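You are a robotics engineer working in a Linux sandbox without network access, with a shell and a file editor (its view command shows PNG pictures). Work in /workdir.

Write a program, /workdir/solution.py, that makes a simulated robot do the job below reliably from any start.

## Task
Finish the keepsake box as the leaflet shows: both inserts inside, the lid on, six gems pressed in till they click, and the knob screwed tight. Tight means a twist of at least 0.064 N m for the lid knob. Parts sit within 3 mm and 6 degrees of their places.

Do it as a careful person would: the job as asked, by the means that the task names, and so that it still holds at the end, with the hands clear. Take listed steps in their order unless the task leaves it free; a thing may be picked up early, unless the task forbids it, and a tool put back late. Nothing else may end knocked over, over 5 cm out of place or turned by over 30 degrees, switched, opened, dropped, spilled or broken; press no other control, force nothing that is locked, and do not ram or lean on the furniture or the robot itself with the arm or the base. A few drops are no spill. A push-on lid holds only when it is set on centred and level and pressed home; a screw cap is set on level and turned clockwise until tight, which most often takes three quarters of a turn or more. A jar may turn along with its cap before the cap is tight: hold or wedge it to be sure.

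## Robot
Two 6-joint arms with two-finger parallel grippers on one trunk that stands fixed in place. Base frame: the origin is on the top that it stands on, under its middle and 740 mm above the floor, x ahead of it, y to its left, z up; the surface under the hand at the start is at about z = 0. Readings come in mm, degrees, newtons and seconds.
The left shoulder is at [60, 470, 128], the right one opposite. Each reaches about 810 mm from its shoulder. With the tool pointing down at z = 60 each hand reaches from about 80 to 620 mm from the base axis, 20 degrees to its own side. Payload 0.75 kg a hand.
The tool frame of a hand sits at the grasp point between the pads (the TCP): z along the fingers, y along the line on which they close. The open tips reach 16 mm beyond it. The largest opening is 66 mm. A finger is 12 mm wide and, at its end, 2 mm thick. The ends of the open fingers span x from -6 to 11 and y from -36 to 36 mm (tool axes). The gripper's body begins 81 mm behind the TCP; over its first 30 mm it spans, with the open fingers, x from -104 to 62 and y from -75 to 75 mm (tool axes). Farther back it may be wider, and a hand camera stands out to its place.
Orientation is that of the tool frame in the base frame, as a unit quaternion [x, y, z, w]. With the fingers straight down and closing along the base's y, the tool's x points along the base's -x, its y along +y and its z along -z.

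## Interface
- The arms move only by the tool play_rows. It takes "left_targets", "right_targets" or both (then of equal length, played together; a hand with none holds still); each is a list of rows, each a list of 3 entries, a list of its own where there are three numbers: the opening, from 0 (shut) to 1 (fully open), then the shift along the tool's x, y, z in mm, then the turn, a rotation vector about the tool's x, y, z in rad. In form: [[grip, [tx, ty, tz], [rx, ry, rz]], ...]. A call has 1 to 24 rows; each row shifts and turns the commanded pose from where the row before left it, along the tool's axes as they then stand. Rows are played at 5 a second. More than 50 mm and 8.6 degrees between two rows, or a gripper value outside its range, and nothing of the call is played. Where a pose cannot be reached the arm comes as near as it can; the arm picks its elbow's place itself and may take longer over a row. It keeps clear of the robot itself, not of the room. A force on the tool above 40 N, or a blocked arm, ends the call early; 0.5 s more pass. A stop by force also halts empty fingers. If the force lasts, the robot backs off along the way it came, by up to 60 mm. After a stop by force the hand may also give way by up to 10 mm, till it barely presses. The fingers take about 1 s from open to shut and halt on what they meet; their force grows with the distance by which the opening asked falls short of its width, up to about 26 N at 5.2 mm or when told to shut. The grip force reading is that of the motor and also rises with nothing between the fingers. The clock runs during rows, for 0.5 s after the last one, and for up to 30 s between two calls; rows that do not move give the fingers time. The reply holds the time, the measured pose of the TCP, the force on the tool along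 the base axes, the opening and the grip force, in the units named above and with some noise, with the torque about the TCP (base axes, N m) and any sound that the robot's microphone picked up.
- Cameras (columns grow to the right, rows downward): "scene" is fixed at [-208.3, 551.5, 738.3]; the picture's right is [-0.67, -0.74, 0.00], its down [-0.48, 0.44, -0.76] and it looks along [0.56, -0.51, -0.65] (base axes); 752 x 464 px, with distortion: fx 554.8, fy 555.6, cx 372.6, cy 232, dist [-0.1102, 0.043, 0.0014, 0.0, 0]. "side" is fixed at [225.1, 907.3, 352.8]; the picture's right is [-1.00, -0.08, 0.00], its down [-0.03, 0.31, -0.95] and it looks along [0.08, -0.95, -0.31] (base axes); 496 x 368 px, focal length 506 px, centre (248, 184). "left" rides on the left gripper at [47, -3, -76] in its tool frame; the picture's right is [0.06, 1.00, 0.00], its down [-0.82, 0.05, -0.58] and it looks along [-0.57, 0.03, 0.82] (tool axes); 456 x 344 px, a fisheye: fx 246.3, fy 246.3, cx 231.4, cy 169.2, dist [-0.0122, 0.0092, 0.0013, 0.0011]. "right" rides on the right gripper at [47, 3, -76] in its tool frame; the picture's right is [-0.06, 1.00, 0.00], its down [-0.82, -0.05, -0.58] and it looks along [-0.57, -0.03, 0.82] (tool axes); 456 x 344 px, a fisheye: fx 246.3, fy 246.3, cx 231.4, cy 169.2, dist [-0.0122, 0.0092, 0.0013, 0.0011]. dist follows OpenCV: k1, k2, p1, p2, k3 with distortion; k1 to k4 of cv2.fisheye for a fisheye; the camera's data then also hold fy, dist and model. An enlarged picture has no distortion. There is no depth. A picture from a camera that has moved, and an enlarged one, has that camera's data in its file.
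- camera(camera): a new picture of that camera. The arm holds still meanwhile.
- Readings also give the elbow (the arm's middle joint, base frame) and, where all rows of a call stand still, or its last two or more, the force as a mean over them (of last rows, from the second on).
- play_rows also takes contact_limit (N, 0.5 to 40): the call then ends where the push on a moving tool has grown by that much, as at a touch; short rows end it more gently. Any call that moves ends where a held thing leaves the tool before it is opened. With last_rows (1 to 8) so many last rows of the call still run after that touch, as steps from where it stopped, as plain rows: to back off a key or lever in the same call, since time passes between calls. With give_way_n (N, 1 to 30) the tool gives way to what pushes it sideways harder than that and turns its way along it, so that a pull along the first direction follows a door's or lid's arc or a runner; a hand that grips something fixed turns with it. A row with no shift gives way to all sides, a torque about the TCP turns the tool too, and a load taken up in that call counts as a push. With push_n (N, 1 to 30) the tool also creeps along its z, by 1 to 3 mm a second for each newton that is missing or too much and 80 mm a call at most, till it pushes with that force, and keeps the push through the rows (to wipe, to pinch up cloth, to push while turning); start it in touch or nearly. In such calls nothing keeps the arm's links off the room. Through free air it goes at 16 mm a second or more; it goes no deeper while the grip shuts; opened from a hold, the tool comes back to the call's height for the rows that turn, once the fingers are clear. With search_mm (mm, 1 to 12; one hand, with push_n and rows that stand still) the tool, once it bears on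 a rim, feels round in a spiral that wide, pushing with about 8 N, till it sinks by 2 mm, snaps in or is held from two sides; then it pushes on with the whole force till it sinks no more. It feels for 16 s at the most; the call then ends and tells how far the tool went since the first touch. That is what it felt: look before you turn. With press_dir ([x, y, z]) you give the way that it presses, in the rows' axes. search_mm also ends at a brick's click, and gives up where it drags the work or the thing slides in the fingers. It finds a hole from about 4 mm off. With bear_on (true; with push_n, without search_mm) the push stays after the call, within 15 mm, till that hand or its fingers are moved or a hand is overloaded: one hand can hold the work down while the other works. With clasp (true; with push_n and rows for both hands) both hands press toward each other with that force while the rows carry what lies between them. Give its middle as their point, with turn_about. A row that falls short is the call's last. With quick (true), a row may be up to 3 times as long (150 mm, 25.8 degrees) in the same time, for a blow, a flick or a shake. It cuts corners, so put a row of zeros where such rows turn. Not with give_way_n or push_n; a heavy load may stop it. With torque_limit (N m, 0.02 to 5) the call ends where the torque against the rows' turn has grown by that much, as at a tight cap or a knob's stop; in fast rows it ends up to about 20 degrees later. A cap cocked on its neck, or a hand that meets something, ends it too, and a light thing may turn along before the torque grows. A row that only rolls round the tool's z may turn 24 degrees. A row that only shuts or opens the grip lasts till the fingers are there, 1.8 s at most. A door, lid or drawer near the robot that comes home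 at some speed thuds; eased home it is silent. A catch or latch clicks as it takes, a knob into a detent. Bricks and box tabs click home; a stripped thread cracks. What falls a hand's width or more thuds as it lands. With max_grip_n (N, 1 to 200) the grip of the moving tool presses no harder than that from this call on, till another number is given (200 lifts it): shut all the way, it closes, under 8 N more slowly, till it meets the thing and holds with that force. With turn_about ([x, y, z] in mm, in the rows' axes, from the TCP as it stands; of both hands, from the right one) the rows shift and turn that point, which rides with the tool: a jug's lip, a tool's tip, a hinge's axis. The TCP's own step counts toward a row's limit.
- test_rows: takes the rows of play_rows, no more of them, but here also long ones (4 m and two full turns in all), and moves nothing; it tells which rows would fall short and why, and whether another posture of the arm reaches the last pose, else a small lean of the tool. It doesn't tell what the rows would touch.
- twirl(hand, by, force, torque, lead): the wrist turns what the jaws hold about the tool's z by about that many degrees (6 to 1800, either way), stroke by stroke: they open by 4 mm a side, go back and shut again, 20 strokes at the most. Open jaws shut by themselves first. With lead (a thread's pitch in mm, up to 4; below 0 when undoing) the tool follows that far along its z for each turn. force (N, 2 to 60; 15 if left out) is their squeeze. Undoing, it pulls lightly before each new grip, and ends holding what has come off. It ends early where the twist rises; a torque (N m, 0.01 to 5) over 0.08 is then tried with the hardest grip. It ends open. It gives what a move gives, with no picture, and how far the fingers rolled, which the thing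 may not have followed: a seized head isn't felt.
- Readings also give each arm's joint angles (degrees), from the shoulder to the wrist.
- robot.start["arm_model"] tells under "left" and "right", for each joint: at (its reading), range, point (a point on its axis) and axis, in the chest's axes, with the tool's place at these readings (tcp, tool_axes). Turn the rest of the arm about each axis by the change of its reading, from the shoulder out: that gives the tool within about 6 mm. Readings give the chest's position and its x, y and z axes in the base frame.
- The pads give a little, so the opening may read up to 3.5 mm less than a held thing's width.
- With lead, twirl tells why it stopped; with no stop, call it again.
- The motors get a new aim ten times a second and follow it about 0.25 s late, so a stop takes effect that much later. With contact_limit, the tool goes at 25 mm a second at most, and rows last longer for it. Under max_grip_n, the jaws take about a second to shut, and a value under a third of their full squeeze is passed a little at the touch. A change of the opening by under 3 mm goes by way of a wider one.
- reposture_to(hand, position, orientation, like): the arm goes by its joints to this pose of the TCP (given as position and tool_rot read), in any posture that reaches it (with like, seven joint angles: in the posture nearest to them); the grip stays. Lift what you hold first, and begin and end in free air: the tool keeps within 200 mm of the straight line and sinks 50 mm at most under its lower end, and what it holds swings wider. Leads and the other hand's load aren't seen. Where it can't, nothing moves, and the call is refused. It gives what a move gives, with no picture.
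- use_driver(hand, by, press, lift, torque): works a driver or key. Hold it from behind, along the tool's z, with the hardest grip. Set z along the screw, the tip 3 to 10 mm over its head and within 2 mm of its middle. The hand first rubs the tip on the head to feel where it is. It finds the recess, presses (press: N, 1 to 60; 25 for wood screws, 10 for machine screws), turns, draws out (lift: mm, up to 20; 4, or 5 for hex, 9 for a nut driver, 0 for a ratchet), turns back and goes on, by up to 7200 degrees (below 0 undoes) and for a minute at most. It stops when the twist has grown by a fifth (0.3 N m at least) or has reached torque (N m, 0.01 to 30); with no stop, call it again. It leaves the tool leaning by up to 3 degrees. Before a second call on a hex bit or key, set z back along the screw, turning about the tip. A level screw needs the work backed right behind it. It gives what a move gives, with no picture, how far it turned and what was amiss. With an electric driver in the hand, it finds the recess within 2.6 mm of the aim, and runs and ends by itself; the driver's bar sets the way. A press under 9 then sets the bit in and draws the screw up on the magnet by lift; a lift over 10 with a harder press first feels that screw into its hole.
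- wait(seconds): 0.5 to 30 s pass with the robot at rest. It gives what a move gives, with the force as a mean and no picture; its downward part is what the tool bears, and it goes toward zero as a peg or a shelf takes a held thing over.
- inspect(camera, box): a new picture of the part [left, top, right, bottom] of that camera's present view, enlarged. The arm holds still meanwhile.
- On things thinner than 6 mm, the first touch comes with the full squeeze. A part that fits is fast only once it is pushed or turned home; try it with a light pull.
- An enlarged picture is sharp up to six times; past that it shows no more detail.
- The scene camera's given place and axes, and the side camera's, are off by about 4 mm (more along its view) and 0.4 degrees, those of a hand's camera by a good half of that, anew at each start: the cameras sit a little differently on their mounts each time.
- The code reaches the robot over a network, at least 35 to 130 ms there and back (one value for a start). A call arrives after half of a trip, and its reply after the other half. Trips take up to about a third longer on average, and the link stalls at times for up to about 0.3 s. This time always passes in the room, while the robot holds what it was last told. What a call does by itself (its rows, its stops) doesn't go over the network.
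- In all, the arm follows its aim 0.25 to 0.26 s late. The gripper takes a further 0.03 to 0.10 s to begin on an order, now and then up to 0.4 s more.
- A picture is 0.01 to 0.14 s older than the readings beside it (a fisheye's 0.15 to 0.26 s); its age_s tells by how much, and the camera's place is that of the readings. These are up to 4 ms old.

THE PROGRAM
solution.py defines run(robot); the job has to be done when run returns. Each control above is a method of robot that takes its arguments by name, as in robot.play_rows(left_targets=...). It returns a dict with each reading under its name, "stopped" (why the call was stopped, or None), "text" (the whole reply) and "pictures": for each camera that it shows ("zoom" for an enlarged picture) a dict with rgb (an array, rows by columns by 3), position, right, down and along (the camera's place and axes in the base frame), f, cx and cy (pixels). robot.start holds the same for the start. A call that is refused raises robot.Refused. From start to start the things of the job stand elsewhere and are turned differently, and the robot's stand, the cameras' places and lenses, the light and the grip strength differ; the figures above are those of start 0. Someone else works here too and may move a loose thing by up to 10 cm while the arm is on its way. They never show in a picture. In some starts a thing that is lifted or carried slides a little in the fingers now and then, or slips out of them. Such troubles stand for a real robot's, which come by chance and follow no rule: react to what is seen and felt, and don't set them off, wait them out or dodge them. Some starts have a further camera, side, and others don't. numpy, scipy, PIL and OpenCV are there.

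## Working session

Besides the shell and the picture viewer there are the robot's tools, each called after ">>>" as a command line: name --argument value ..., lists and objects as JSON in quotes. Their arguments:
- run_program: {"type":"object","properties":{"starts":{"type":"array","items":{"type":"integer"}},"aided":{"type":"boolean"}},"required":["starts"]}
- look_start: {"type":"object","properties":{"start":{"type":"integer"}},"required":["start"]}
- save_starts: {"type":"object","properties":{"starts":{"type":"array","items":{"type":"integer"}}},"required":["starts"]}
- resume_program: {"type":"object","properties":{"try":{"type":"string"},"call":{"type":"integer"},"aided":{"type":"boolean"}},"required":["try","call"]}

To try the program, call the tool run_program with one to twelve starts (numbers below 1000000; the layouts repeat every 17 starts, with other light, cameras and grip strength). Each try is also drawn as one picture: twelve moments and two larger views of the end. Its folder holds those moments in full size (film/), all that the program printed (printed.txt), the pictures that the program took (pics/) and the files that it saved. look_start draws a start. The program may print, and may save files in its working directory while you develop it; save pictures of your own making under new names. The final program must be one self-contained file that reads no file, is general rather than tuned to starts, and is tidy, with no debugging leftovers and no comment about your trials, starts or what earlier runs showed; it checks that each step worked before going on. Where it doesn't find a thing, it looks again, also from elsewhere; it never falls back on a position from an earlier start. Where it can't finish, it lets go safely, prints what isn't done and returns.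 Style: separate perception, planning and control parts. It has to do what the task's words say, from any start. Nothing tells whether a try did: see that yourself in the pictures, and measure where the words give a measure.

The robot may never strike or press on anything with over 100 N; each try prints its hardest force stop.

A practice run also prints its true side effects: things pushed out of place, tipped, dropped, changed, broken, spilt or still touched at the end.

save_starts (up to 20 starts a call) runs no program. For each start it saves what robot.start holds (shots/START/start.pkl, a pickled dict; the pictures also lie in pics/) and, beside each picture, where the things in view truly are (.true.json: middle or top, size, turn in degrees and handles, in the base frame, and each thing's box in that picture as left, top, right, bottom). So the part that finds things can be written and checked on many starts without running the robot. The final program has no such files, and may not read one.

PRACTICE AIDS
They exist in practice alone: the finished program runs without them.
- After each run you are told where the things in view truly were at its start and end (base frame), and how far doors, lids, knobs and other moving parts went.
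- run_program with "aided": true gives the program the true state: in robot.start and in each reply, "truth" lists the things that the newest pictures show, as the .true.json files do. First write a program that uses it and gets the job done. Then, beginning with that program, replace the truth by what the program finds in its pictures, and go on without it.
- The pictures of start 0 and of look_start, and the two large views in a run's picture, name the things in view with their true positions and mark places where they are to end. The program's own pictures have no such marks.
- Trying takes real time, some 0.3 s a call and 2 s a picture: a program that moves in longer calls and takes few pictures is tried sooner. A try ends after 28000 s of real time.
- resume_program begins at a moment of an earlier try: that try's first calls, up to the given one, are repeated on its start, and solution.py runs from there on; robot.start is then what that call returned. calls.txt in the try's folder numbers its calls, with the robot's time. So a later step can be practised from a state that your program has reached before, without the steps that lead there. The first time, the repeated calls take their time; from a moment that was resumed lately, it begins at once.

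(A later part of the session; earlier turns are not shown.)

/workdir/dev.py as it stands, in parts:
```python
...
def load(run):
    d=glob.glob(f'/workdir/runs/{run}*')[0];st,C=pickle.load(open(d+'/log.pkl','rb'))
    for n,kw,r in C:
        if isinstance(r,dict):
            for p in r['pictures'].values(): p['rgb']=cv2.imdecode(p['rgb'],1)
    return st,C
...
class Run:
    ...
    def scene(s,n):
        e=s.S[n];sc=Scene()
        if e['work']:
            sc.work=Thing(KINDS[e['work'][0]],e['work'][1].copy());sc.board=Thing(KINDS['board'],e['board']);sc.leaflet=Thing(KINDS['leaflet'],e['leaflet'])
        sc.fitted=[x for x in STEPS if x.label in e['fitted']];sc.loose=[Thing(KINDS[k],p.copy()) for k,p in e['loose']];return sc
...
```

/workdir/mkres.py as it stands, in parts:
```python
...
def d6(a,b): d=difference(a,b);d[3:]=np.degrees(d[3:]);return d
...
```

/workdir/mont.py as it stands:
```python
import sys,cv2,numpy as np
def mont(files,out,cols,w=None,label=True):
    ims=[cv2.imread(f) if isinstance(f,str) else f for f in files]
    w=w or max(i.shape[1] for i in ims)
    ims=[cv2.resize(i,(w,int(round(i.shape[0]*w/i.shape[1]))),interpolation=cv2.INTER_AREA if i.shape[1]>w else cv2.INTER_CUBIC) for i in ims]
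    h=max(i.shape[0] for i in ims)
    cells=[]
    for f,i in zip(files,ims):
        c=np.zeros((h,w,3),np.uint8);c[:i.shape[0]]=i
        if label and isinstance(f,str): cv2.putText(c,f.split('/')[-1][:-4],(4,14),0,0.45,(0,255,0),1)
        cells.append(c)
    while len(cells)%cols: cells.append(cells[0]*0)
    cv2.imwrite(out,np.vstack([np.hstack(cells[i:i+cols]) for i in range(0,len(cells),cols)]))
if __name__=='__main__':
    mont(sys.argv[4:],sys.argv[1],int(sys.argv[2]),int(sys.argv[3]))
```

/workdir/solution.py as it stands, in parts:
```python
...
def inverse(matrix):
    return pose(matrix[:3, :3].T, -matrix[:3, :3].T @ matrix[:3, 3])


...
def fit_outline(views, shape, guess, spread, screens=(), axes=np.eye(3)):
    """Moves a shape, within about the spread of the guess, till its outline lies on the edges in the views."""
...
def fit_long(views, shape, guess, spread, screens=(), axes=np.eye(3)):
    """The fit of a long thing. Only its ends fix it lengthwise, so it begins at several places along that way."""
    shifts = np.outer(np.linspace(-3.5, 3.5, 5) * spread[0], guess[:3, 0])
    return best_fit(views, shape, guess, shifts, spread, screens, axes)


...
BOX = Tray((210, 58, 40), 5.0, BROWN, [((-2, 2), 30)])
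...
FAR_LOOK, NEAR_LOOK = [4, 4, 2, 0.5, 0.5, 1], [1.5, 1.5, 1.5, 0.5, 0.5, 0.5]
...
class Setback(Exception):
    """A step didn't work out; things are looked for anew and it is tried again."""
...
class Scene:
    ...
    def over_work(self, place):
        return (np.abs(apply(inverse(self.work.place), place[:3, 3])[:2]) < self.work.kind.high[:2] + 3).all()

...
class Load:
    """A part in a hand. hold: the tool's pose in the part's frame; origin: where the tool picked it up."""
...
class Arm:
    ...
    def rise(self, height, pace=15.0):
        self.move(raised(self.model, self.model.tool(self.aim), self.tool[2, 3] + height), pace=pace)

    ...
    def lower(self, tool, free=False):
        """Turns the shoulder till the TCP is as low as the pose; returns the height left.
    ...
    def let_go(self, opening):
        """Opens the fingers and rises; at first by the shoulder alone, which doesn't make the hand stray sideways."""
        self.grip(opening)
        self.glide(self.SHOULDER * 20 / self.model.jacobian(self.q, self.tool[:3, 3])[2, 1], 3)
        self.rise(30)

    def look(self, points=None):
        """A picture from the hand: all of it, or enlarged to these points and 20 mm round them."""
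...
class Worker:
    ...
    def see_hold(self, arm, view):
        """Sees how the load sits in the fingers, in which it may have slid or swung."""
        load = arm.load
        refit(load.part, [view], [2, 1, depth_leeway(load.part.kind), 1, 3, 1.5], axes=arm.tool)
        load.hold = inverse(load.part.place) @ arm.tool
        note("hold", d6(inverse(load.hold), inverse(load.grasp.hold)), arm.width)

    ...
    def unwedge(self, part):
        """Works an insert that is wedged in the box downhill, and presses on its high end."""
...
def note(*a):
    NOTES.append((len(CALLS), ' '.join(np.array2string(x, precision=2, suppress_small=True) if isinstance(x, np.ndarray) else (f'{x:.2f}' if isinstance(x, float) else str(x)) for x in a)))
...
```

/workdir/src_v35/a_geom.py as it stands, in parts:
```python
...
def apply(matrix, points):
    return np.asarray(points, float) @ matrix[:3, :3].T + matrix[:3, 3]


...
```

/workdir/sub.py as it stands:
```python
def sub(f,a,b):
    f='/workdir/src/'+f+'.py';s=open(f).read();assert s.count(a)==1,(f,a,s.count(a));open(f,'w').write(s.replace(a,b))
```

```bash
cd /workdir && cat src/d_view.py
```

```text
# ======================================================================================
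# Perception: cameras, and fitting a part's outline to the edges in pictures
# ======================================================================================

class View:
    """A picture together with its lens and the best known pose of its camera."""

    def __init__(self, picture, camera=None):
        self.rgb = picture["rgb"].astype(np.float32)
        self.size = np.array(self.rgb.shape[1::-1])
        self.camera = given_camera(picture) if camera is None else camera
        self.focal = np.array([picture["f"], picture.get("fy", picture["f"])])
        self.centre = np.array([picture["cx"], picture["cy"]]) - 0.5
        self.lens, self.dist = picture.get("model"), np.array(picture.get("dist", [0.0] * 5), float)
        self.screens = []

    @property
    def eye(self):
        return self.camera[:3, 3]

    def pixels(self, points):
        local = apply(inverse(self.camera), np.atleast_2d(points))
        k = self.dist
        if self.lens == "fisheye":
            radius = np.maximum(np.hypot(local[:, 0], local[:, 1]), 1e-9)
            angle = np.arctan2(radius, local[:, 2])
            flat = local[:, :2] * (angle * np.polyval([k[3], k[2], k[1], k[0], 1], angle ** 2) / radius)[:, None]
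        else:
            flat = local[:, :2] / np.maximum(local[:, 2:], 1e-3)
            if self.lens:
                x, y = flat.T
                r2 = np.minimum(x * x + y * y, 3.0)
                flat = flat * np.polyval([k[4], k[1], k[0], 1], r2)[:, None] + np.c_[
                    2 * k[2] * x * y + k[3] * (r2 + 2 * x * x), k[2] * (r2 + 2 * y * y) + 2 * k[3] * x * y]
        return flat * self.focal + self.centre

    def rays(self, pixels):
        flat = ((np.atleast_2d(pixels) - self.centre) / self.focal).reshape(-1, 1, 2)
        if self.lens == "fisheye":
            flat = cv2.fisheye.undistortPoints(flat, np.eye(3), self.dist[:4])
        elif self.lens:
            flat = cv2.undistortPoints(flat, np.eye(3), self.dist)
        return unit(np.c_[flat.reshape(-1, 2), np.ones(len(flat))]) @ self.camera[:3, :3].T

    def slid(self, place, height):
        """The pose moved along the line of sight to a height."""
        sight = place[:3, 3] - self.eye
        return shift(*(sight * (height - place[2, 3]) / sight[2])) @ place

    def scale(self, point):
        """Pixels per mm at a point."""
        return self.focal[0] / np.linalg.norm(point - self.eye)

    def shows(self, pixels, margin=0):
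        return ((pixels >= margin) & (pixels <= self.size - 1 - margin)).all(axis=-1)

    def sees(self, points, screens=()):
        """Which points lie in the picture and behind none of the screens, given as (solid, pose)."""
        seen = self.shows(self.pixels(points), 3)
        for solid, place in [*self.screens, *screens]:
            back = inverse(place)
            seen &= ~solid.crossed(apply(back, self.eye), apply(back, points), grow=0.6)
        return seen

    def colours(self, pixels):
        pixels = pixels.astype(np.float32)
        return cv2.remap(self.rgb, pixels[..., 0], pixels[..., 1], cv2.INTER_LINEAR, borderMode=cv2.BORDER_REPLICATE)


def given_camera(picture):
    axes = np.column_stack([picture["right"], picture["down"], picture["along"]])
    return pose(Rotation.from_matrix(axes).as_matrix(), picture["position"])


class Solid:
    """A convex piece of a part or of the hand."""

    def __init__(self, vertices):
        hull = ConvexHull(vertices)
        self.vertices = np.asarray(vertices, float)[hull.vertices]
        self.planes = np.unique(hull.equations.round(5), axis=0)
        self.middle = self.vertices.mean(axis=0)

    def outline(self, eye, spacing):
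        """Points on the silhouette seen from the eye, with its direction (clockwise in a picture)."""
        along = unit(self.middle - eye)
        right = unit(np.cross(along, np.eye(3)[np.argmin(np.abs(along))]))
        local = (self.vertices - eye) @ np.c_[right, np.cross(along, right), along]
        flat = local[:, :2] / np.maximum(local[:, 2:], 1.0) * np.linalg.norm(self.middle - eye)
        order = cv2.convexHull(flat.astype(np.float32), returnPoints=False).ravel()
        return along_polygon(self.vertices[order], flat[order], spacing)

    def crossed(self, eye, points, grow=0.0, beyond=False):
        """Whether the sight line to each point (or on past it) passes through this solid."""
        room = -(self.planes[:, :3] @ eye + self.planes[:, 3] - grow)
        rate = (points - eye) @ self.planes[:, :3].T
        meets = room / np.where(np.abs(rate) < 1e-9, 1e-9, rate)
        enter = np.where(rate < 0, meets, 0).max(axis=1)
        leave = np.where(rate >= 0, meets, np.inf).min(axis=1)
        return enter < (leave if beyond else np.minimum(leave, 1.0))


def along_polygon(corners, flat, spacing):
    sides = np.roll(corners, -1, axis=0) - corners
    lengths = np.maximum(np.linalg.norm(np.roll(flat, -1, axis=0) - flat, axis=1), 1e-9)
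    ends = np.cumsum(lengths)
    count = max(int(ends[-1] / spacing), 12)
    marks = (np.arange(count) + 0.5) * ends[-1] / count
    side = np.searchsorted(ends, marks)
    share = 1 - (ends[side] - marks) / lengths[side]
    return corners[side] + sides[side] * share[:, None], unit(sides[side])


def block(x, y, z):
    """A cuboid from its ranges along the three axes."""
    return Solid(np.array([(a, b, c) for a in x for b in y for c in z], float))


def tint(rgb, weights):
    """How strongly colours lean the way of the weights; it hardly changes with the light."""
    return np.log(rgb + 12.0) @ np.asarray(weights, np.float32)


class Edges:
    """The visible outline of a shape in some views, with the colours on a line across each of its points.

    slope: pixels by which each point moves outward with the pose; clarity: how clearly the shape's
    tint falls off at each offset from -reach to reach; lasting: 0 where a point lies on a mere groove.
    """

    def __init__(self, views, shape, place, search, screens=()):
        self.reach = int(np.clip(search * max(view.scale(place[:3, 3]) for view in views), 3, 70))
        steps = np.arange(-self.reach - 4, self.reach + 5, dtype=float)
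        slopes, colours, levels = [np.zeros((0, 6))], [np.zeros((0, len(steps), 3))], [np.zeros((0, len(steps)))]
        lasting = [np.zeros(0)]
        for view in views:
            spacing = max(3.0 / view.scale(place[:3, 3]), shape.spacing)
            for points, directions, weights in shape.contours(apply(inverse(place), view.eye), spacing):
                points, directions = apply(place, points), directions @ place[:3, :3].T
                seen = view.sees(points, screens)
                if not seen.any():
                    continue
                points, pixels = points[seen], view.pixels(points[seen])
                motion = np.stack([view.pixels(points + 0.01 * axis) - pixels for axis in np.eye(3)], axis=2) / 0.01
                along = unit(np.einsum("nij,nj->ni", motion, directions[seen]))
                normals = along[:, ::-1] * [1, -1]
                slope = np.einsum("ni,nij->nj", normals, motion)
                lines = pixels[:, None] + steps[None, :, None] * normals[:, None]
                slopes.append(np.hstack([slope, np.cross(points - place[:3, 3], slope)]))
                colours.append(sum(view.colours(lines + k * along[:, None]) for k in (-1, 0, 1)) / 3)
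                levels.append(tint(colours[-1], weights))
                across = 5 * view.scale(place[:3, 3]) * normals
                inner, outer = tint(view.colours(np.array([pixels - across, pixels + across])), weights)
                lasting.append(np.clip((inner - outer - 0.05) / 0.08, not shape.grooved, 1))
        self.slope, self.colours, self.lasting = map(np.concatenate, (slopes, colours, lasting))
        level = np.concatenate(levels)
        level = (level[:, :-2] + level[:, 1:-1] + level[:, 2:]) / 3
        self.fall = level[:, 1:-5] - level[:, 5:-1]
        self.clarity = np.clip((self.fall - 0.04) / 0.10, 0, 1)

    def offsets(self):
        """For each point, the offset of the best edge near it, and that edge's clarity."""
        steps, rows = np.arange(-self.reach, self.reach + 1), np.arange(len(self.slope))
        best = np.argmax(self.fall * np.exp(-0.5 * (steps / (1.2 * self.reach)) ** 2), axis=1)
        window = self.colours[rows[:, None], best[:, None] + np.arange(1, 8)]
        contrast = window[:, :1] - window[:, -1:]
        share = ((window - window[:, -1:]) * contrast).sum(-1) / ((contrast ** 2).sum(-1) + 1.0)
        return steps[best] - 3.5 + np.clip(share, 0, 1).sum(axis=1), self.clarity[rows, best]

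    def best_step(self, stiffness):
        """Tries a grid of pose changes, along the three ways in which the outline may move most."""
        root = np.linalg.cholesky(np.linalg.inv(stiffness))
        _, gains, ways = np.linalg.svd(self.slope @ root / np.sqrt(len(self.slope) / 2), full_matrices=False)
        cell = max(self.reach / 10, 1.0)
        counts = np.minimum(2.5 * gains[:3], self.reach) // cell
        grid = np.stack(np.meshgrid(*[np.arange(-n, n + 1) * cell / (g + 1e-9) for n, g in zip(counts, gains)]), -1)
        grid = grid.reshape(-1, 3)
        steps = grid @ ways[:3] @ root.T
        strength = ndimage.maximum_filter1d(np.sqrt(np.clip(self.fall - 0.03, 0, 0.4)), 2 * int(cell / 2) + 1, axis=1)
        strength = np.pad(strength, ((0, 0), (1, 1)))
        rows = np.arange(0, len(self.slope), 1 + len(self.slope) // 400)
        places = np.clip(np.rint(self.slope[rows] @ steps.T) + self.reach + 1, 0, 2 * self.reach + 2).astype(int)
        score = strength[rows[:, None], places].mean(axis=0) * (1 - 0.015 * (grid ** 2).sum(axis=1))
        return steps[np.argmax(score)]


def edge_weights(errors, clarity, tolerance):
    """Inverse variances of edge offsets; those far beyond the tolerance count for next to nothing."""
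    return clarity / (1 + (errors / tolerance) ** 2) ** 2 / (3 * tolerance ** 2)


class Fit:
    """A pose, with the share of the visible outline that lies on edges there, and how well these fix the pose.

    weakest is that share for the level direction in which it is least, so a long thing's ends count too.
    evidence counts the points on edges beyond chance, to compare poses that show more or less of the outline.
    """

    def __init__(self, place, slope=np.zeros((0, 6)), agreement=np.zeros(0), information=np.zeros((6, 6))):
        self.place, self.count, self.information = place, len(slope), information
        self.support, self.evidence = agreement.sum() / max(self.count, 1), (agreement - 0.35).sum()
        angles = np.radians(np.arange(0, 180, 10))
        facing = (unit(slope[:, :2]) @ [np.cos(angles), np.sin(angles)]) ** 4
        self.weakest = (agreement @ facing / (facing.sum(axis=0) + 1.5)).min()


def stiffness_of(spread, axes=np.eye(3)):
    """The inverse covariance of a pose that is known to so many mm and degrees, along and about the axes."""
    both = np.kron(np.eye(2), axes[:3, :3])
    return both @ np.diag(1 / np.r_[spread[:3], np.radians(spread[3:])] ** 2) @ both.T


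def fit_outline(views, shape, guess, spread, screens=(), axes=np.eye(3)):
    """Moves a shape, within about the spread of the guess, till its outline lies on the edges in the views."""
    stiffness, search = stiffness_of(spread, axes), 2.5 * max(spread[:3])
    edges = Edges(views, shape, guess, search, screens)
    if len(edges.slope) < 12:
        return Fit(guess)
    place, settled = nudged(guess, edges.best_step(stiffness)), 0
    search = min(search / 3, 2 + search / 8)
    while settled < 3:
        edges = Edges(views, shape, place, search, screens)
        offset, clarity = edges.offsets()
        step, drift = np.zeros(6), difference(guess, place)
        for width in (0.6, 0.4, 0.3, 0.2):
            weight = edge_weights(offset - edges.slope @ step, clarity, max(width * edges.reach, 0.9))
            information = (edges.slope * weight[:, None]).T @ edges.slope
            step = np.linalg.solve(information + stiffness, edges.slope.T @ (weight * offset) + stiffness @ drift)
        place = nudged(place, step)
        settled += edges.reach <= 3
        search *= 0.65
    agreement = clarity * edges.lasting * np.exp(-0.5 * ((offset - edges.slope @ step) / 1.3) ** 2)
    return Fit(place, edges.slope, agreement, information)


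def best_fit(views, shape, guess, shifts, spread, screens=(), axes=np.eye(3)):
    """The best of the fits that begin at these shifts from the guess; the nearer ones are preferred."""
    fits = [fit_outline(views, shape, shift(*offset) @ guess, spread, screens, axes) for offset in shifts]
    return fits[np.argmax([fit.support + fit.weakest for fit in fits] - 0.012 * np.linalg.norm(shifts, axis=1))]


def fit_long(views, shape, guess, spread, screens=(), axes=np.eye(3)):
    """The fit of a long thing. Only its ends fix it lengthwise, so it begins at several places along that way."""
    shifts = np.outer(np.linspace(-3.5, 3.5, 5) * spread[0], guess[:3, 0])
    return best_fit(views, shape, guess, shifts, spread, screens, axes)
```

```bash
cd /workdir && cat runs/037_start413/printed.txt | head; head -150 runs/037_start413/calls.txt | cut -c1-110 | awk '{printf "%s | ", $0} NR%2==0{print ""}' | cut -c1-200; cat upics.py; cat mkres.py; cat r9.py
```

```text
Fitting the ring insert: the ring insert isn't in its seat.
Fitting the ring insert: the box isn't where it was.
Fitting the ring insert: the ring insert isn't in its seat.
Fitting the left square gem: the square gem isn't where it was.
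The keepsake box is finished.
1 1.8 s play_rows | 2 3.6 s play_rows | 
3 7.4 s play_rows | 4 12.8 s play_rows | 
5 12.9 s camera | 6 17.3 s play_rows | 
7 17.4 s camera | 8 19.9 s play_rows | 
9 20.0 s camera | 10 22.8 s play_rows | 
11 22.9 s camera | 12 27.8 s play_rows | 
13 27.9 s camera | 14 33.4 s play_rows | 
15 37.8 s play_rows | 16 37.9 s camera | 
17 42.3 s play_rows | 18 42.4 s camera | 
19 45.0 s play_rows | 20 45.0 s camera | 
21 47.9 s play_rows | 22 48.0 s camera | 
23 52.9 s play_rows | 24 53.0 s camera | 
25 72.8 s play_rows | 26 72.9 s inspect | 
27 78.9 s play_rows | 28 83.3 s play_rows | 
29 83.4 s inspect | 30 87.5 s play_rows | 
31 87.6 s inspect | 32 91.9 s play_rows | 
33 92.0 s inspect | 34 95.4 s play_rows | 
35 97.4 s play_rows | 36 99.2 s play_rows | 
37 101.1 s play_rows | 38 103.4 s play_rows | 
39 103.5 s inspect | 40 107.8 s play_rows | 
41 111.8 s play_rows | 42 115.0 s play_rows | 
43 115.1 s inspect | 44 119.3 s play_rows | 
45 122.5 s play_rows | 46 125.6 s play_rows | 
47 127.6 s play_rows | 48 129.4 s play_rows | 
49 131.0 s play_rows | 50 132.6 s play_rows | 
51 134.2 s play_rows | 52 135.8 s play_rows | 
53 137.8 s play_rows | 54 139.3 s play_rows | 
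55 140.9 s play_rows | 56 142.5 s play_rows | 
57 144.1 s play_rows | 58 145.7 s play_rows | 
59 147.3 s play_rows | 60 148.9 s play_rows | 
61 150.3 s play_rows | 62 151.8 s play_rows | 
63 153.8 s play_rows | 64 159.4 s play_rows | 
65 161.0 s play_rows | 66 161.1 s inspect | 
67 164.6 s play_rows | 68 164.6 s inspect | 
69 166.8 s play_rows | 70 172.2 s play_rows | 
71 173.6 s play_rows | 72 173.7 s camera | 
73 178.1 s play_rows | 74 178.2 s camera | 
75 180.8 s play_rows | 76 180.9 s camera | 
77 183.5 s play_rows | 78 183.6 s camera | 
79 188.4 s play_rows | 80 188.5 s camera | 
81 194.0 s play_rows | 82 195.2 s play_rows | 
83 198.6 s play_rows | 84 198.7 s camera | 
85 203.1 s play_rows | 86 203.2 s camera | 
87 205.8 s play_rows | 88 205.9 s camera | 
89 208.5 s play_rows | 90 208.6 s camera | 
91 213.4 s play_rows | 92 213.5 s camera | 
93 227.4 s play_rows | 94 228.6 s play_rows | 
95 234.1 s play_rows | 96 236.7 s play_rows | 
97 236.8 s inspect | 98 241.1 s play_rows | 
99 241.1 s inspect | 100 247.1 s play_rows | 
101 247.8 s play_rows | 102 247.9 s inspect | 
103 254.3 s play_rows | 104 259.1 s play_rows | 
105 259.2 s inspect | 106 263.3 s play_rows | 
107 263.4 s inspect | 108 267.7 s play_rows | 
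109 269.7 s play_rows | 110 271.5 s play_rows | 
111 272.9 s play_rows | 112 275.2 s play_rows | 
113 275.3 s inspect | 114 280.9 s play_rows | 
115 282.2 s play_rows | 116 286.2 s play_rows | 
117 288.4 s play_rows | 118 289.9 s play_rows | 
119 291.3 s play_rows | 120 293.7 s play_rows | 
121 298.7 s play_rows | 122 303.5 s play_rows | 
123 303.6 s inspect | 124 306.9 s play_rows | 
125 307.0 s inspect | 126 308.9 s play_rows | 
127 311.7 s play_rows | 128 311.8 s camera | 
129 316.2 s play_rows | 130 316.4 s camera | 
131 319.0 s play_rows | 132 319.1 s camera | 
133 321.7 s play_rows | 134 321.8 s camera | 
135 326.6 s play_rows | 136 326.7 s camera | 
137 331.7 s play_rows | 138 337.0 s play_rows | 
139 337.1 s camera | 140 341.5 s play_rows | 
141 341.6 s camera | 142 344.2 s play_rows | 
143 344.3 s camera | 144 346.9 s play_rows | 
145 347.0 s camera | 146 351.8 s play_rows | 
147 351.9 s camera | 148 365.6 s play_rows | 
149 369.8 s play_rows | 150 369.9 s inspect | 
# montage of an unaided run's pictures: python3 upics.py RUN t0 t1 [cols w]
import sys,glob,json,cv2,numpy as np
from mont import mont
def listing(run):
    d=glob.glob(f'/workdir/runs/{run}*')[0]
    calls=[l.split() for l in open(d+'/calls.txt')];calls=[c for c in calls if c[-1] in('camera','inspect')]
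    P=sorted(p for p in glob.glob(d+'/pics/*.png') if '/000_' not in p)
    return [(int(c[0]),float(c[1]),p) for c,p in zip(calls,P)]
if __name__=='__main__':
    L=[x for x in listing(sys.argv[1]) if float(sys.argv[2])<=x[1]<=float(sys.argv[3]) and ('zoom' in x[2] or len(sys.argv)>6)]
    ims=[]
    for n,t,p in L:
        im=(255*(cv2.imread(p)/255.)**.8).astype(np.uint8);im=cv2.resize(im,(340,int(340*im.shape[0]/im.shape[1])));cv2.putText(im,f'{n} {t:.0f}s',(4,20),0,.6,(0,255,0),2);ims.append(im)
        j=json.load(open(p[:-4]+'.json'));print(n,t,np.round(j['position']),np.round(j['along'],2))
    mont(ims,'/workdir/v/a.png',int(sys.argv[4]) if len(sys.argv)>4 else 4,int(sys.argv[5]) if len(sys.argv)>5 else 320)
# mkres.py run extra.py : build for resume_program; gives START (arm_model, lens) merged with robot.start
import sys,pickle,base64,glob,numpy as np
st,C=pickle.load(open(glob.glob(f'/workdir/runs/{sys.argv[1]}*')[0]+'/log.pkl','rb'))
keep={'arm_model':st['arm_model'],'chest position':st['chest position'],'pictures':{k:{a:b for a,b in p.items() if a!='rgb'}|{'shape':p['rgb'].shape} for k,p in st['pictures'].items()}}
src=''.join(open(f).read() for f in sorted(glob.glob('/workdir/src/[a-y]_*.py')))
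src+=f'''
import pickle,base64
KEEP=pickle.loads(base64.b64decode({base64.b64encode(pickle.dumps(keep))!r}))
for p in KEEP['pictures'].values(): p['rgb']=np.zeros(p['shape'],np.uint8)
def d6(a,b): d=difference(a,b);d[3:]=np.degrees(d[3:]);return d
def extra(r): return [l[:90] for l in r['text'].split('\\n') if not l.startswith(('left_','right_','chest','time','left joints','right joints'))]
'''+open(sys.argv[2]).read()+open('/workdir/rec.py').read().replace("s.start = robot.start;","s.start = {**robot.start, **KEEP};")
open('/workdir/solution.py','w').write(src)
STEPS[:] = STEPS[:2]
```

```bash
cd /workdir && cat src/k_plan.py
```

```text
# ======================================================================================
# Planning: what goes where, by which hand and grasp, and from where to look
# ======================================================================================

FULL_OPENING, RELEASE_GAP = 66.0, 12.0
LONGEST_SPAN, EASY_REACH, SHOULDER_ROOM, LANE = 599.0, 560.0, 112.0, 290.0
LEANS = (0, 12, -12, 24, -24)
FINGERTIPS_DOWN = turn("y", 180) @ inverse(TIPS)


class Step:
    """A part and its seat on the work. The two meet at the entry height above that; held, it goes in by depth."""

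    def __init__(self, label, name, seat, entry, depth):
        self.label, self.kind, self.seat, self.entry, self.depth = label, KINDS[name], seat, entry, depth
        self.gem = name.endswith("gem")


STEPS = [Step("the ring insert", "ring insert", shift(-51, 0, 5), 35.0, 13.0),
         Step("the earring insert", "earring insert", shift(51, 0, 5), 35.0, 14.0),
         Step("the lid", "lid", LID_SEAT, LID_PLUG, LID_PLUG),
         *[Step(f"the {side} {cut} gem", f"{cut} gem", shift(end * at, 0, LID_TOP) @ turn("z", 90), *[BEZEL_HEIGHT] * 2)
           for cut, at in BEZEL_AT.items() for side, end in (("left", -1), ("right", 1))],
         Step("the knob", "knob", shift(0, 0, LID_TOP), 9.0, 6.0)]


def hand_points():
    """Points on one shut finger, and on the gripper's body with its cameras, in the tool frame."""
    back = np.r_[0:30:4, 30:73:7]
    half, inner, outer = (np.interp(back, (0, 30, 72), row) for row in ((5.2, 15.2, 29), (0, 1.5, 4), (1.6, 11.4, 27)))
    blade = np.vstack([np.c_[half * share, y, -back] for share in np.linspace(-1, 1, 5) for y in (inner, outer)])
    blocks = [((-30, 30), (-75, 75), (-111, -81)), ((30, 64), (-20, 20), (-111, -66)),
              ((-106, -30), (-30, 30), (-150, -92)), ((-50, 50), (-45, 45), (-230, -111))]
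    grids = [np.meshgrid(*[np.linspace(a, b, 2 + (b - a) // 22) for a, b in ranges]) for ranges in blocks]
    return apply(TIPS, blade), np.vstack([np.stack(grid, -1).reshape(-1, 3) for grid in grids])


BLADE, BODY = hand_points()


def blades(tool, openings):
    return apply(tool, np.vstack([(BLADE + [0, gap / 2, 0]) * [1, side, 1] for gap in openings for side in (-1, 1)]))


def clearance(points, screens):
    """How far the points stay from the nearest of these solids, roughly, up to 50 mm."""
    least = 50.0
    for solid, place in screens:
        local = apply(inverse(place), points)
        near = (local > solid.vertices.min(axis=0) - abs(least)) & (local < solid.vertices.max(axis=0) + abs(least))
        if near.all(axis=1).any():
            least = min(least, (local[near.all(axis=1)] @ solid.planes[:, :3].T + solid.planes[:, 3]).max(axis=1).min())
    return least


def hand_room(tool, openings, screens):
    """Clearance of the hand, at each of these openings, from the solids, and of its body from the board."""
    body = apply(tool, BODY)
    return min(clearance(blades(tool, openings), screens), clearance(body, screens) - 5, body[:, 2].min() - BOARD_TOP - 3)


def strain(arm, tool):
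    """How awkward a pose is for an arm, or None if it can't work there."""
    model = arm.model
    q, span = model.solve(tool), np.linalg.norm(model.wrist(tool))
    if q is None or span > LONGEST_SPAN or model.room(q) < 8 or abs(q[3]) > 100 or q[4] < 20:
        return None
    if span < 300 and np.linalg.norm(apply(tool, BODY) - model.shoulder, axis=1).min() < SHOULDER_ROOM:
        return None
    if any(np.abs(q - barred).max() < 8 for barred in arm.barred):
        return None
    elbow = max(60 - q[2], 3 * (48 - q[2]), 2 * (q[2] - 140), 0)
    return elbow / 10 + max(25 - model.room(q), 0) / 10 + max(30 - q[4], 0) / 5 + abs(q[5]) / 400


def fitters(arms, seat):
    """The arms that reach a seat with ease, or else the nearer one."""
    reaches = [np.linalg.norm((seat[:3, 3] - arm.model.shoulder)[:2]) for arm in arms]
    return [arm for arm, reach in zip(arms, reaches) if reach <= max(EASY_REACH, min(reaches))]


class Grasp:
    """A pose of the tool in a part's frame: turned about the part's axis, then leaning about the closing line."""

    def __init__(self, kind, yaw, lean, gap=7.0, higher=0.0, along=0.0):
        self.yaw, self.lean = yaw, lean
        self.width = np.ptp(kind.shape.vertices @ turn("z", yaw)[:3, 1])
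        self.opening = min(self.width + 2 * gap, FULL_OPENING)
        deeper = kind.beyond or np.interp(abs(lean), (0, 24, 40, 50), (0, -0.5, -0.5, 2))
        tips = shift(0, 0, TIPS[2, 3]) if kind.name == "knob" else TIPS
        self.hold = (shift(along, 0, kind.pinch + higher) @ turn("z", yaw) @ turn("y", 180 + lean)
                     @ shift(0, 0, deeper) @ inverse(tips))

    def room(self, tool, screens):
        """Clearance of the hand at the pose, and on its way down to it."""
        return min(hand_room(shift(0, 0, rise) @ tool, (self.width, self.opening), screens) for rise in (0, 20))


class Transfer:
    """One carry: an arm takes a part with a grasp and sets it at a place, which may be its seat."""

    def __init__(self, cost, arm, grasp, place, final):
        self.cost, self.arm, self.grasp, self.place, self.final = cost, arm, grasp, place, final


def takes(arms, part, ways, scene, screens):
    """The grasps, given as (yaw, lean), with which a part can be picked up, as (cost, arm, grasp), cheapest first."""
    found, manners = [], [(7.0, 0.0, 0.0), (4.0, 0.0, 0.0), (4.0, 2.5, 0.0)]
    if not part.kind.small and scene.over_work(part.place):
        manners += [(4.0, 2.5, -34.0), (4.0, 2.5, 34.0)]
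    if part.kind.small and part.points[:, 2].min() < BOARD_TOP / 2:
        screens = screens + scene.ground()[1:]
    for yaw, lean in ways:
        for gap, higher, along in manners:
            grasp = Grasp(part.kind, yaw, lean, gap, higher, along)
            tool = part.place @ grasp.hold
            slant = np.degrees(np.arccos(np.clip(-tool[2, 2], -1, 1)))
            efforts = [(strain(arm, tool), arm) for arm in arms if slant < 50]
            efforts = [(effort, arm) for effort, arm in efforts if effort is not None]
            if efforts and clearance(blades(tool, (grasp.opening,)), scene.ground()) > 0:
                room = grasp.room(tool, screens)
                cost = slant / 8 + max(10 - room, 0) / 2 + (7 - gap + higher) * 0.6 + abs(along) / 10 + grasp.width / 5
                found += [(cost + effort, arm, grasp) for effort, arm in efforts if room > 1]
                if room > 6:
                    break
    return sorted(found, key=lambda take: take[0])


def plan_fitting(arms, part, step, scene, screens):
    """The best carry straight to the part's seat, or None. A part that lies askew or on the work needs a stopover."""
    kind, plans = part.kind, []
    if tilt_of(part.place) > (8 if kind.small else 25) or scene.over_work(part.place):
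        return None
    ways = [(yaw, lean) for yaw in range(0, 360, kind.period) for lean in ((0,) if kind.small else LEANS)]
    if kind.small:
        arms = fitters(arms, scene.work.place @ step.seat)
    for cost, arm, grasp in takes(arms, part, ways, scene, screens)[:8]:
        for spin in kind.turns():
            place = scene.work.place @ step.seat @ spin
            tool = place @ grasp.hold
            effort = strain(arm, tool)
            if effort is not None:
                openings = grasp.width, min(grasp.width + RELEASE_GAP, FULL_OPENING)
                room = hand_room(tool, openings, [scene.leaflet.screen] + scene.fitted_screens())
                blind = 0 if kind.small else -(inverse(scene.work.place) @ tool)[0, 0] * step.seat[0, 3] / 40
                if room > 1:
                    plans.append(Transfer(cost + effort + blind + max(8 - room, 0) / 2, arm, grasp, place, True))
    return min(plans, key=lambda plan: plan.cost, default=None)


def plan_touch(arms, place, hold, screens, roll=None):
    """The handiest arm and tool pose for a hold that is free to turn about a place's z; roll: the wrist's angle."""
    found = []
    for arm in arms:
        for heading in range(0, 360, 10):
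            tool = place @ turn("z", heading) @ hold
            effort = strain(arm, tool)
            if effort is not None and hand_room(tool, (0,), screens) > 1:
                q = arm.model.solve(tool)
                off = np.abs(q - arm.q).sum() / 300 if roll is None else abs(q[5] - roll) / 10
                found.append((effort + off + 2 * arm.parked, arm, tool))
    if not found:
        raise Setback("no hand gets at the part")
    return min(found, key=lambda way: way[0])[1:]


def stance(kind, yaw, lean):
    """How a part so grasped can be set down, as (roll about the closing line, degrees left to its weight), or None."""
    for roll in (0, 90, -90, 180, -180):
        short = min(max(lean + roll, -42), 36) - (lean + roll)
        if abs(short) <= 15 and (roll % 180 == 0 or kind.period != 180 or yaw % 180):
            return roll, short
    return None


def free_spots(arms, part, seat, scene, screens):
    """Spots on the board with room round them, the handiest for going on to the seat first."""
    kind, spots = part.kind, []
    reach = BOARD_HALF - kind.size[1] / 2 - 18
    for x, y in np.mgrid[-reach[0]:reach[0]:20, -reach[1]:reach[1]:20].reshape(2, -1).T:
        spot = apply(scene.board.place, (x, y, 0))
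        room = clearance(spot[None] + 6 * UP, screens) - kind.size[1] / 2
        efforts = [strain(arm, shift(*spot) @ turn("y", 180)) for arm in fitters(arms, seat) if room > 12]
        efforts = [effort for effort in efforts if effort is not None]
        if efforts:
            detour = sum(np.linalg.norm(spot[:2] - end[:2, 3]) for end in (part.place, seat))
            spots.append((min(efforts) + (50 - room) / 8 + detour / 150, spot))
    return sorted(spots, key=lambda spot: spot[0])


def stands(arm, kind, grasp, attitude, spot, screens):
    """The ways to set a held part down on a spot, as (cost, heading, place), the cheapest first."""
    found = []
    for heading in range(0, 360, 30):
        place = kind.laid(turn("z", heading) @ attitude, spot)
        effort = strain(arm, place @ grasp.hold)
        if effort is not None:
            room = min(grasp.room(place @ grasp.hold, screens), clearance(kind.rim(place), screens))
            if room > 6:
                found.append((effort + (30 - min(room, 30)) / 10, heading, place))
    return sorted(found, key=lambda stand: stand[0])


def plan_stopover(arms, arm, kind, grasp, spots, step, scene, screens):
    """The best carry of a grasped part to one of the spots, from which it can be taken on, or None."""
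    roll, short = stance(kind, grasp.yaw, grasp.lean)
    released, rested = (turn("y", angle) @ turn("z", -grasp.yaw) for angle in (roll + short, roll))
    tries = ((spot_cost + effort, spot, heading, place) for spot_cost, spot in spots
             for effort, heading, place in stands(arm, kind, grasp, released, spot, screens)[:4])
    for cost, spot, heading, place in islice(tries, 60):
        left = Thing(kind, kind.laid(turn("z", heading) @ rested, spot))
        ways = [(grasp.yaw + half, side * (abs(roll) - 39)) for half in (0, 180) for side in (-1, 1)]
        if takes(arms, left, ways, scene, screens) if roll else plan_fitting(arms, left, step, scene, screens):
            return Transfer(cost + abs(short) / 5, arm, grasp, place, False)
    return None


def plan_shifting(arms, part, step, scene, screens):
    """The best carry to a spot from which the part can be fitted; a gem is turned toward upright on the way."""
    kind, plans = part.kind, []
    yaws = range(0, 360, min(kind.period, 90) if kind.small else 180)
    ways = [(yaw, lean) for yaw in yaws for lean in (range(-177, 180, 6) if kind.small else LEANS)]
    found = takes(arms, part, [way for way in ways if stance(kind, *way)], scene, screens)
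    found = [(cost + abs(stance(kind, grasp.yaw, grasp.lean)[0]) / 6, arm, grasp) for cost, arm, grasp in found]
    spots = free_spots(arms, part, scene.work.place @ step.seat, scene, screens)
    for cost, arm, grasp in sorted(found, key=lambda take: take[0])[:30]:
        plan = plan_stopover(arms, arm, kind, grasp, spots, step, scene, screens) if len(plans) < 6 else None
        if plan:
            plan.cost += cost
            plans.append(plan)
    return min(plans, key=lambda plan: plan.cost, default=None)


def plan_drag(arms, part, screens):
    """An arm, the pose of its shut fingertips on top of a part, and the shift that draws the part into the open.

    A large part that stands on its side is drawn toward its foot, so that it falls on that.
    """
    kind, place = part.kind, part.place
    ways = np.c_[ellipse(35, 35, 12), np.zeros(12)]
    if not kind.small and tilt_of(place) > 60:
        ways = [-35 * unit(place[:3, 2] * (1, 1, 0))]
    way = max(ways, key=lambda way: sum(clearance(kind.rim(place) + share * way, screens) for share in (0.4, 1)))
    top = part.middle + kind.radii(place[2:3, :3]) * UP + (kind.name == "lid") * BEZEL_AT["oval"] * place[:3, 0]
    return (*plan_touch(arms, shift(*top), FINGERTIPS_DOWN, screens), way)


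def plan_unwedging(arms, part, scene):
    """An arm, the pose of its shut fingertips on the high end of an insert in the box, and a short way downhill."""
    if not part.kind.name.endswith("insert"):
        raise Setback(f"no hand can take the {part.kind.name} where it lies")
    spot = apply(part.place, (np.copysign(30, part.place[2, 0]), 0, min(top for _, top in part.shape.tops)))
    slope = part.place[:3, 2] * (1, 1, 0)
    arm, touch = plan_touch(arms, shift(*spot), FINGERTIPS_DOWN, [scene.leaflet.screen] + scene.rims())
    return arm, touch, 5 * slope / max(np.linalg.norm(slope), 0.1)


def vantages(arms, thing, screens, lean, away, height, headings=range(0, 360, 15)):
    """Poses of an open hand that look at a thing from so far away and so high, as (cost, arm, tool), best first."""
    found = []
    for arm in arms:
        for heading in headings:
            attitude = turn("z", heading) @ turn("y", 180 + lean)
            eye = thing.middle + apply(turn("z", heading), (-away, 0, height))
            tool = shift(*(eye - apply(attitude, arm.model.mount[:3, 3]))) @ attitude
            cost = strain(arm, tool)
            room = hand_room(tool, (FULL_OPENING,), screens) if cost is not None else 0
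            if room > 8:
                for solid, place in screens:
                    sight = apply(inverse(place), eye), apply(inverse(place), thing.points + 2 * UP)
                    cost += 10 * solid.crossed(*sight).mean() + 2 * solid.crossed(*sight, 3, beyond=True).mean()
                cost += max(25 - room, 0) / 8 + np.abs(arm.model.solve(tool) - arm.q).sum() / 300 + 3 * arm.parked
                found.append((cost, arm, tool))
    return sorted(found, key=lambda vantage: vantage[0])


def top_vantage(arms, thing, screens, failures=0):
    """A pose for a look from above: the best, and after failures another. Far things are seen at more of a slant."""
    height = 125 + thing.kind.size[0] / 2
    for lean, away in ((0, 0.3), (-15, 0.6), (-30, 1.0)):
        found = vantages(arms, thing, screens, lean, away * height, height)
        if found:
            return found[4 * (failures % 3) % len(found)][1:]
    raise Setback(f"no hand gets a look at the {thing.kind.name}")


def seat_vantages(arms, thing, work, screens):
    """Poses for two looks at a part on the work: from above and at a slant, both across the work."""
    size = 0.75 if thing.kind.small else 1.0
    across = [yaw_of(work.place) + side + extra for side in (-90, 90) for extra in range(-45, 46, 15)]
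    for lean, away, height in ((0, 20, 170), (-25, 150, 140)):
        for _, arm, tool in vantages(arms, thing, screens, lean, away * size, height * size, across)[:1]:
            yield arm, tool


def side_vantage(arms, thing, screens, earlier):
    """The best pose for a low look from a new side, or None: broadside to an oval, and askew to a square."""
    fresh = [heading for heading in range(0, 360, 15) if all(
        apply(turn("z", heading), (1, 0, 0)) @ unit(thing.middle - view.eye) < 0.8 for view in earlier)]
    period, yaw = thing.kind.period, np.degrees(np.arctan2(*thing.place[1::-1, 0]))
    low, high = {180: (53, 90), 90: (17, 36)}.get(period, (0, 90))
    for headings in [heading for heading in fresh if low <= abs(wrapped(heading - yaw, period)) <= high], fresh:
        for cost, arm, tool in vantages(arms, thing, screens, -45, 220, 65, headings)[:1]:
            if cost < 9 or headings is fresh:
                return arm, tool
    return None


def raised(model, tool, height):
    """The pose raised to a height, drawn in toward the shoulder as far as the reach calls for."""
    tool = shift(0, 0, max(height - tool[2, 3], 0)) @ tool
    wrist = model.wrist(tool)
    excess = np.hypot(*wrist[:2]) - np.sqrt(max((LONGEST_SPAN + 1) ** 2 - wrist[2] ** 2, 1))
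    return shift(*(-max(excess, 0) * unit(wrist[:2])), 0) @ tool


def above(arm, tool, rise):
    return raised(arm.model, tool, tool[2, 3] + rise)


def upright(tool):
    return pose(Rotation.align_vectors(-UP, tool[:3, 2])[0].as_matrix() @ tool[:3, :3], tool[:3, 3])


def apart(tool, other):
    step = difference(tool, other)
    return np.linalg.norm(step[:3]) > 5 or np.degrees(np.linalg.norm(step[3:])) > 3


def crossings(model, ends, lowest):
    """Level ways between two poses, as (cost, poses): straight ones, then detours by the lane before the trunk."""
    for height in (lowest, 115, 145, 180, 220):
        yield height / 50, [raised(model, end, height) for end in ends]
    yield 10, [raised(model, shift(70 * (end[0, 3] < 250), 0, 0) @ end, 160) for end in ends]
    for height in (115, 160, 220):
        first, last = (raised(model, upright(end), height) for end in ends)
        lane = [raised(model, shift(LANE - end[0, 3], 0, 0) @ end, height) for end in (first, last)]
        yield 4 + height / 50, [first, *lane, last]


def route(arm, goal, screens):
    """The poses on the way to the goal: up, across as low as is safe, and down. It is a setback if no way is clear."""
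    model, here = arm.model, arm.model.tool(arm.aim)
    if np.linalg.norm((goal - here)[:2, 3]) < 20 and np.abs(arm.joints(goal) - arm.aim)[3:].max() < 15:
        return [goal]
    carried = apply(inverse(arm.load.hold), arm.load.part.kind.hull.vertices) if arm.load else np.zeros((1, 3))
    routes = []
    for cost, vias in crossings(model, (here, goal), 88 if arm.load else 115):
        angles = [model.solve(via) for via in vias]
        if all(q is not None and model.room(q) > 2 for q in angles):
            tools = [model.tool(q) for leg in zip(angles, angles[1:]) for q in model.line(*leg)]
            room = min(min(hand_room(tool, (FULL_OPENING,), screens), clearance(apply(tool, carried), screens))
                       for tool in tools)
            note("route", cost, room) if room <= 15 or cost > 3 else None
            if room > 0:
                routes.append((room - cost, vias))
            if room > 15:
                break
    if not routes:
        raise Setback("the hand has no clear way")
    poses = [here, *max(routes, key=lambda route: route[0])[1], goal]
    return [via for before, via in zip(poses, poses[1:-1]) if apart(via, before) and apart(via, goal)] + [goal]


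def survey_poses(side, round_):
    """Poses from which one hand sees its half of the table; each round looks from somewhere else."""
    mirror = 1 if side == "left" else -1
    back, out, twist = ((0, 0, 0), (25, 50, 30), (40, -30, -30))[round_ % 3]
    return [shift(x - back, mirror * (y + out), z) @ turn("z", mirror * (yaw + twist)) @ turn("y", 180 + lean)
            for x, y, z, yaw, lean in ((340, 130, 220, -90, 0), (450, 250, 250, 0, 0), (320, 240, 290, 0, 0),
                                       (190 + back, 240, 290, 0, 8), (300, 260, 240, 90, 0))]


def park_pose(side):
    return shift(230, 400 if side == "left" else -400, 220) @ turn("y", 180)


def box_vantage(arm, goal, work):
    """A pose over the goal, and turned like it, from which an open hand best sees both ends of the box."""
    lens = arm.lens
    ends = [apply(work.place, [(side * x, y, BOX.height) for x in (97, 105, 113) for y in range(-28, 29, 4)])
            for side in (-1, 1)]

    def worth(tool):
        lens.camera = tool @ arm.model.mount
        seen = [sum(map(lens.scale, end[lens.sees(end, fingers(tool, FULL_OPENING))])) for end in ends]
        detour = np.linalg.norm((tool - goal)[:3, 3])
        return np.sqrt(seen).sum() ** 2 / (detour + 300) * (strain(arm, tool) is not None)

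    offsets = np.outer(sorted(range(-135, 136, 15), key=abs), work.place[:3, 0])
    return max((above(arm, shift(*offset) @ goal, 70) for offset in offsets), key=worth)
```

```bash
cd /workdir && export OMP_NUM_THREADS=1 && python3 - <<'E'
from sub import sub
sub('p_job','''        arm.load = Load(part, grasp, inverse(part.place) @ origin, origin, arm.width)
        arm.rise(40)
        self.see_hold(arm, arm.look(part.points))
''','''        arm.load = Load(part, grasp, inverse(part.place) @ origin, origin, arm.width)
        if part.kind.name.endswith("insert") and self.scene.over_work(part.place) and not self.comes_free(arm):
            arm.lower(origin)
            arm.let_go(grasp.opening)
            self.unwedge(part)
            raise Setback(f"the {part.kind.name} was wedged in the box")
        arm.rise(40)
        self.see_hold(arm, arm.look(part.points))

    def comes_free(self, arm):
        """Lifts an insert a little, and tells whether the box that it lies in stays behind."""
        box, part = self.scene.work, arm.load.part
        stood = fit_long([arm.look(box.points)], BOX, box.place, FAR_LOOK, [part.screen]).place
        arm.rise(16)
        view, lifted = arm.look(box.points), arm.tool @ inverse(arm.load.origin) @ stood
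        stays, follows = (fit_outline([view], BOX, place, [2, 2, 2, 1, 1, 1], [part.screen]) for place in (stood, lifted))
        note("free", stays.support, follows.support, d6(stays.place, stood), d6(follows.place, lifted), d6(lifted, stood))
        return stays.support > follows.support
''')
E
grep -n "class Thing" -A28 src/*.py | cut -c1-160; python3 mkres.py 038_start413 r9.py && python3 undef.py solution.py | grep -v "unused local"
```

```text
src/e_parts.py:259:class Thing:
src/e_parts.py-260-    def __init__(self, kind, place):
src/e_parts.py-261-        self.kind, self.shape, self.place = kind, kind.shape, place
src/e_parts.py-262-
src/e_parts.py-263-    @property
src/e_parts.py-264-    def points(self):
src/e_parts.py-265-        return apply(self.place, self.kind.hull.vertices)
src/e_parts.py-266-
src/e_parts.py-267-    @property
src/e_parts.py-268-    def middle(self):
src/e_parts.py-269-        return apply(self.place, self.kind.middle)
src/e_parts.py-270-
src/e_parts.py-271-    @property
src/e_parts.py-272-    def screen(self):
src/e_parts.py-273-        return self.kind.hull, self.place
src/e_parts.py-274-
src/e_parts.py-275-
src/e_parts.py-276-KINDS = {kind.name: kind for kind in [
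src/e_parts.py-277-    Kind("board", BOARD, "board", 180), Kind("leaflet", LEAFLET, "cream", 360),
src/e_parts.py-278-    Kind("box", BOX, "box and inserts", 180), Kind("lid", LID, "cream", 180, LID_PLUG + 3.0),
src/e_parts.py-279-    Kind("ring insert", RING_INSERT, "pink", 180, 14.0), Kind("earring insert", EARRING_INSERT, "teal", 180, 15.0),
src/e_parts.py-280-    Kind("oval gem", OVAL, "pink", 180, 5.0), Kind("square gem", SQUARE, "teal", 90, 5.0),
src/e_parts.py-281-    Kind("round gem", ROUND, "purple", 15, 5.0), Kind("knob", KNOB, "gold", 15, 21.5, 6.5),
src/e_parts.py-282-    Kind("spare yellow gem", OVAL, "yellow", 180), Kind("spare red gem", SQUARE, "red", 90)]}
unused globals {'extra'}
unused methods []
unused attrs set()
```

```bash
cd /workdir && export OMP_NUM_THREADS=1 && python3 - <<'E'
from sub import sub
sub('p_job','''        stays, follows = (fit_outline([view], BOX, place, [2, 2, 2, 1, 1, 1], [part.screen]) for place in (stood, lifted))
        note("free", stays.support, follows.support, d6(stays.place, stood), d6(follows.place, lifted), d6(lifted, stood))
        return stays.support > follows.support
''','''        fits = [fit_outline([view], BOX, place, [2, 2, 2, 2, 2, 1], [part.screen]) for place in (stood, lifted)]
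        moved = max(fits, key=lambda fit: fit.support).place @ inverse(stood)
        note("free", fits[0].support, fits[1].support, d6(fits[0].place, stood), d6(fits[1].place, lifted), d6(lifted, stood))
        return (apply(moved, part.middle) - part.middle)[2] < 6
''')
E
python3 mkres.py 038_start413 r9.py
```

```text
(no output)
```

>>> resume_program --try "037_start413" --call 68 --aided true

```text
start 413: the program ran to its end; ended at 504 s after 140 calls; force stops 0; side effects: none; picture: runs/039_start413/film.png
truly, at the start (base frame, mm): ring insert middle [226.0, 63.0, 20.0], turned -74.0 degrees; earring insert middle [428.0, -386.0, 16.0], turned -2.0 degrees; keepsake box lid middle [433.0, 272.0, 20.0], turned 93.0 degrees; oval gem middle [275.0, -133.0, 14.0], turned -15.0 degrees; oval gem middle [243.0, -347.0, 14.0], turned -30.0 degrees; square gem middle [131.0, -57.0, 6.0], turned -3.0 degrees; square gem middle [432.0, 8.0, 14.0], turned 11.0 degrees; round gem middle [510.0, -293.0, 6.0], turned 135.0 degrees; round gem middle [556.0, -279.0, 6.0], turned 110.0 degrees; lid knob middle [417.0, -452.0, 14.0], turned -130.0 degrees; keepsake box middle [370.0, -13.0, 28.0], turned -90.0 degrees; keepsake box project board middle [350.0, -13.0, 4.0], turned -90.0 degrees; yellow oval gem middle [320.0, -223.0, 14.0], turned -70.0 degrees; red square gem middle [265.0, -278.0, 14.0], turned -70.0 degrees; keepsake box leaflet middle [602.0, 12.0, 133.0], turned -90.0 degrees
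truly, at the end (base frame, mm): ring insert middle [370.0, 34.0, 26.0], turned -89.0 degrees; earring insert middle [370.0, -68.0, 25.0], turned 90.0 degrees; keepsake box lid middle [433.0, 272.0, 20.0], turned 93.0 degrees; oval gem middle [275.0, -133.0, 14.0], turned -15.0 degrees; oval gem middle [243.0, -347.0, 14.0], turned -30.0 degrees; square gem middle [131.0, -57.0, 6.0], turned -3.0 degrees; square gem middle [432.0, 8.0, 14.0], turned 11.0 degrees; round gem middle [510.0, -293.0, 6.0], turned 135.0 degrees; round gem middle [556.0, -279.0, 6.0], turned 110.0 degrees; lid knob middle [417.0, -452.0, 14.0], turned -130.0 degrees; red square gem middle [265.0, -278.0, 14.0], turned -70.0 degrees; pink t-shirt middle [326.0, 527.0, 32.0], its own corners (two of the hem, then the upper outer ends) [[240.0, 512.0, 2.0], [318.0, 531.0, 1.0], [374.0, 428.0, 1.0], [269.0, 600.0, 1.0]], the middle of its top edge [415.0, 499.0, 2.0], 20% lying open; yellow oval gem middle [320.0, -223.0, 14.0], turned -70.0 degrees
Fitting the ring insert: the ring insert isn't in its seat.
The keepsake box is finished.
```

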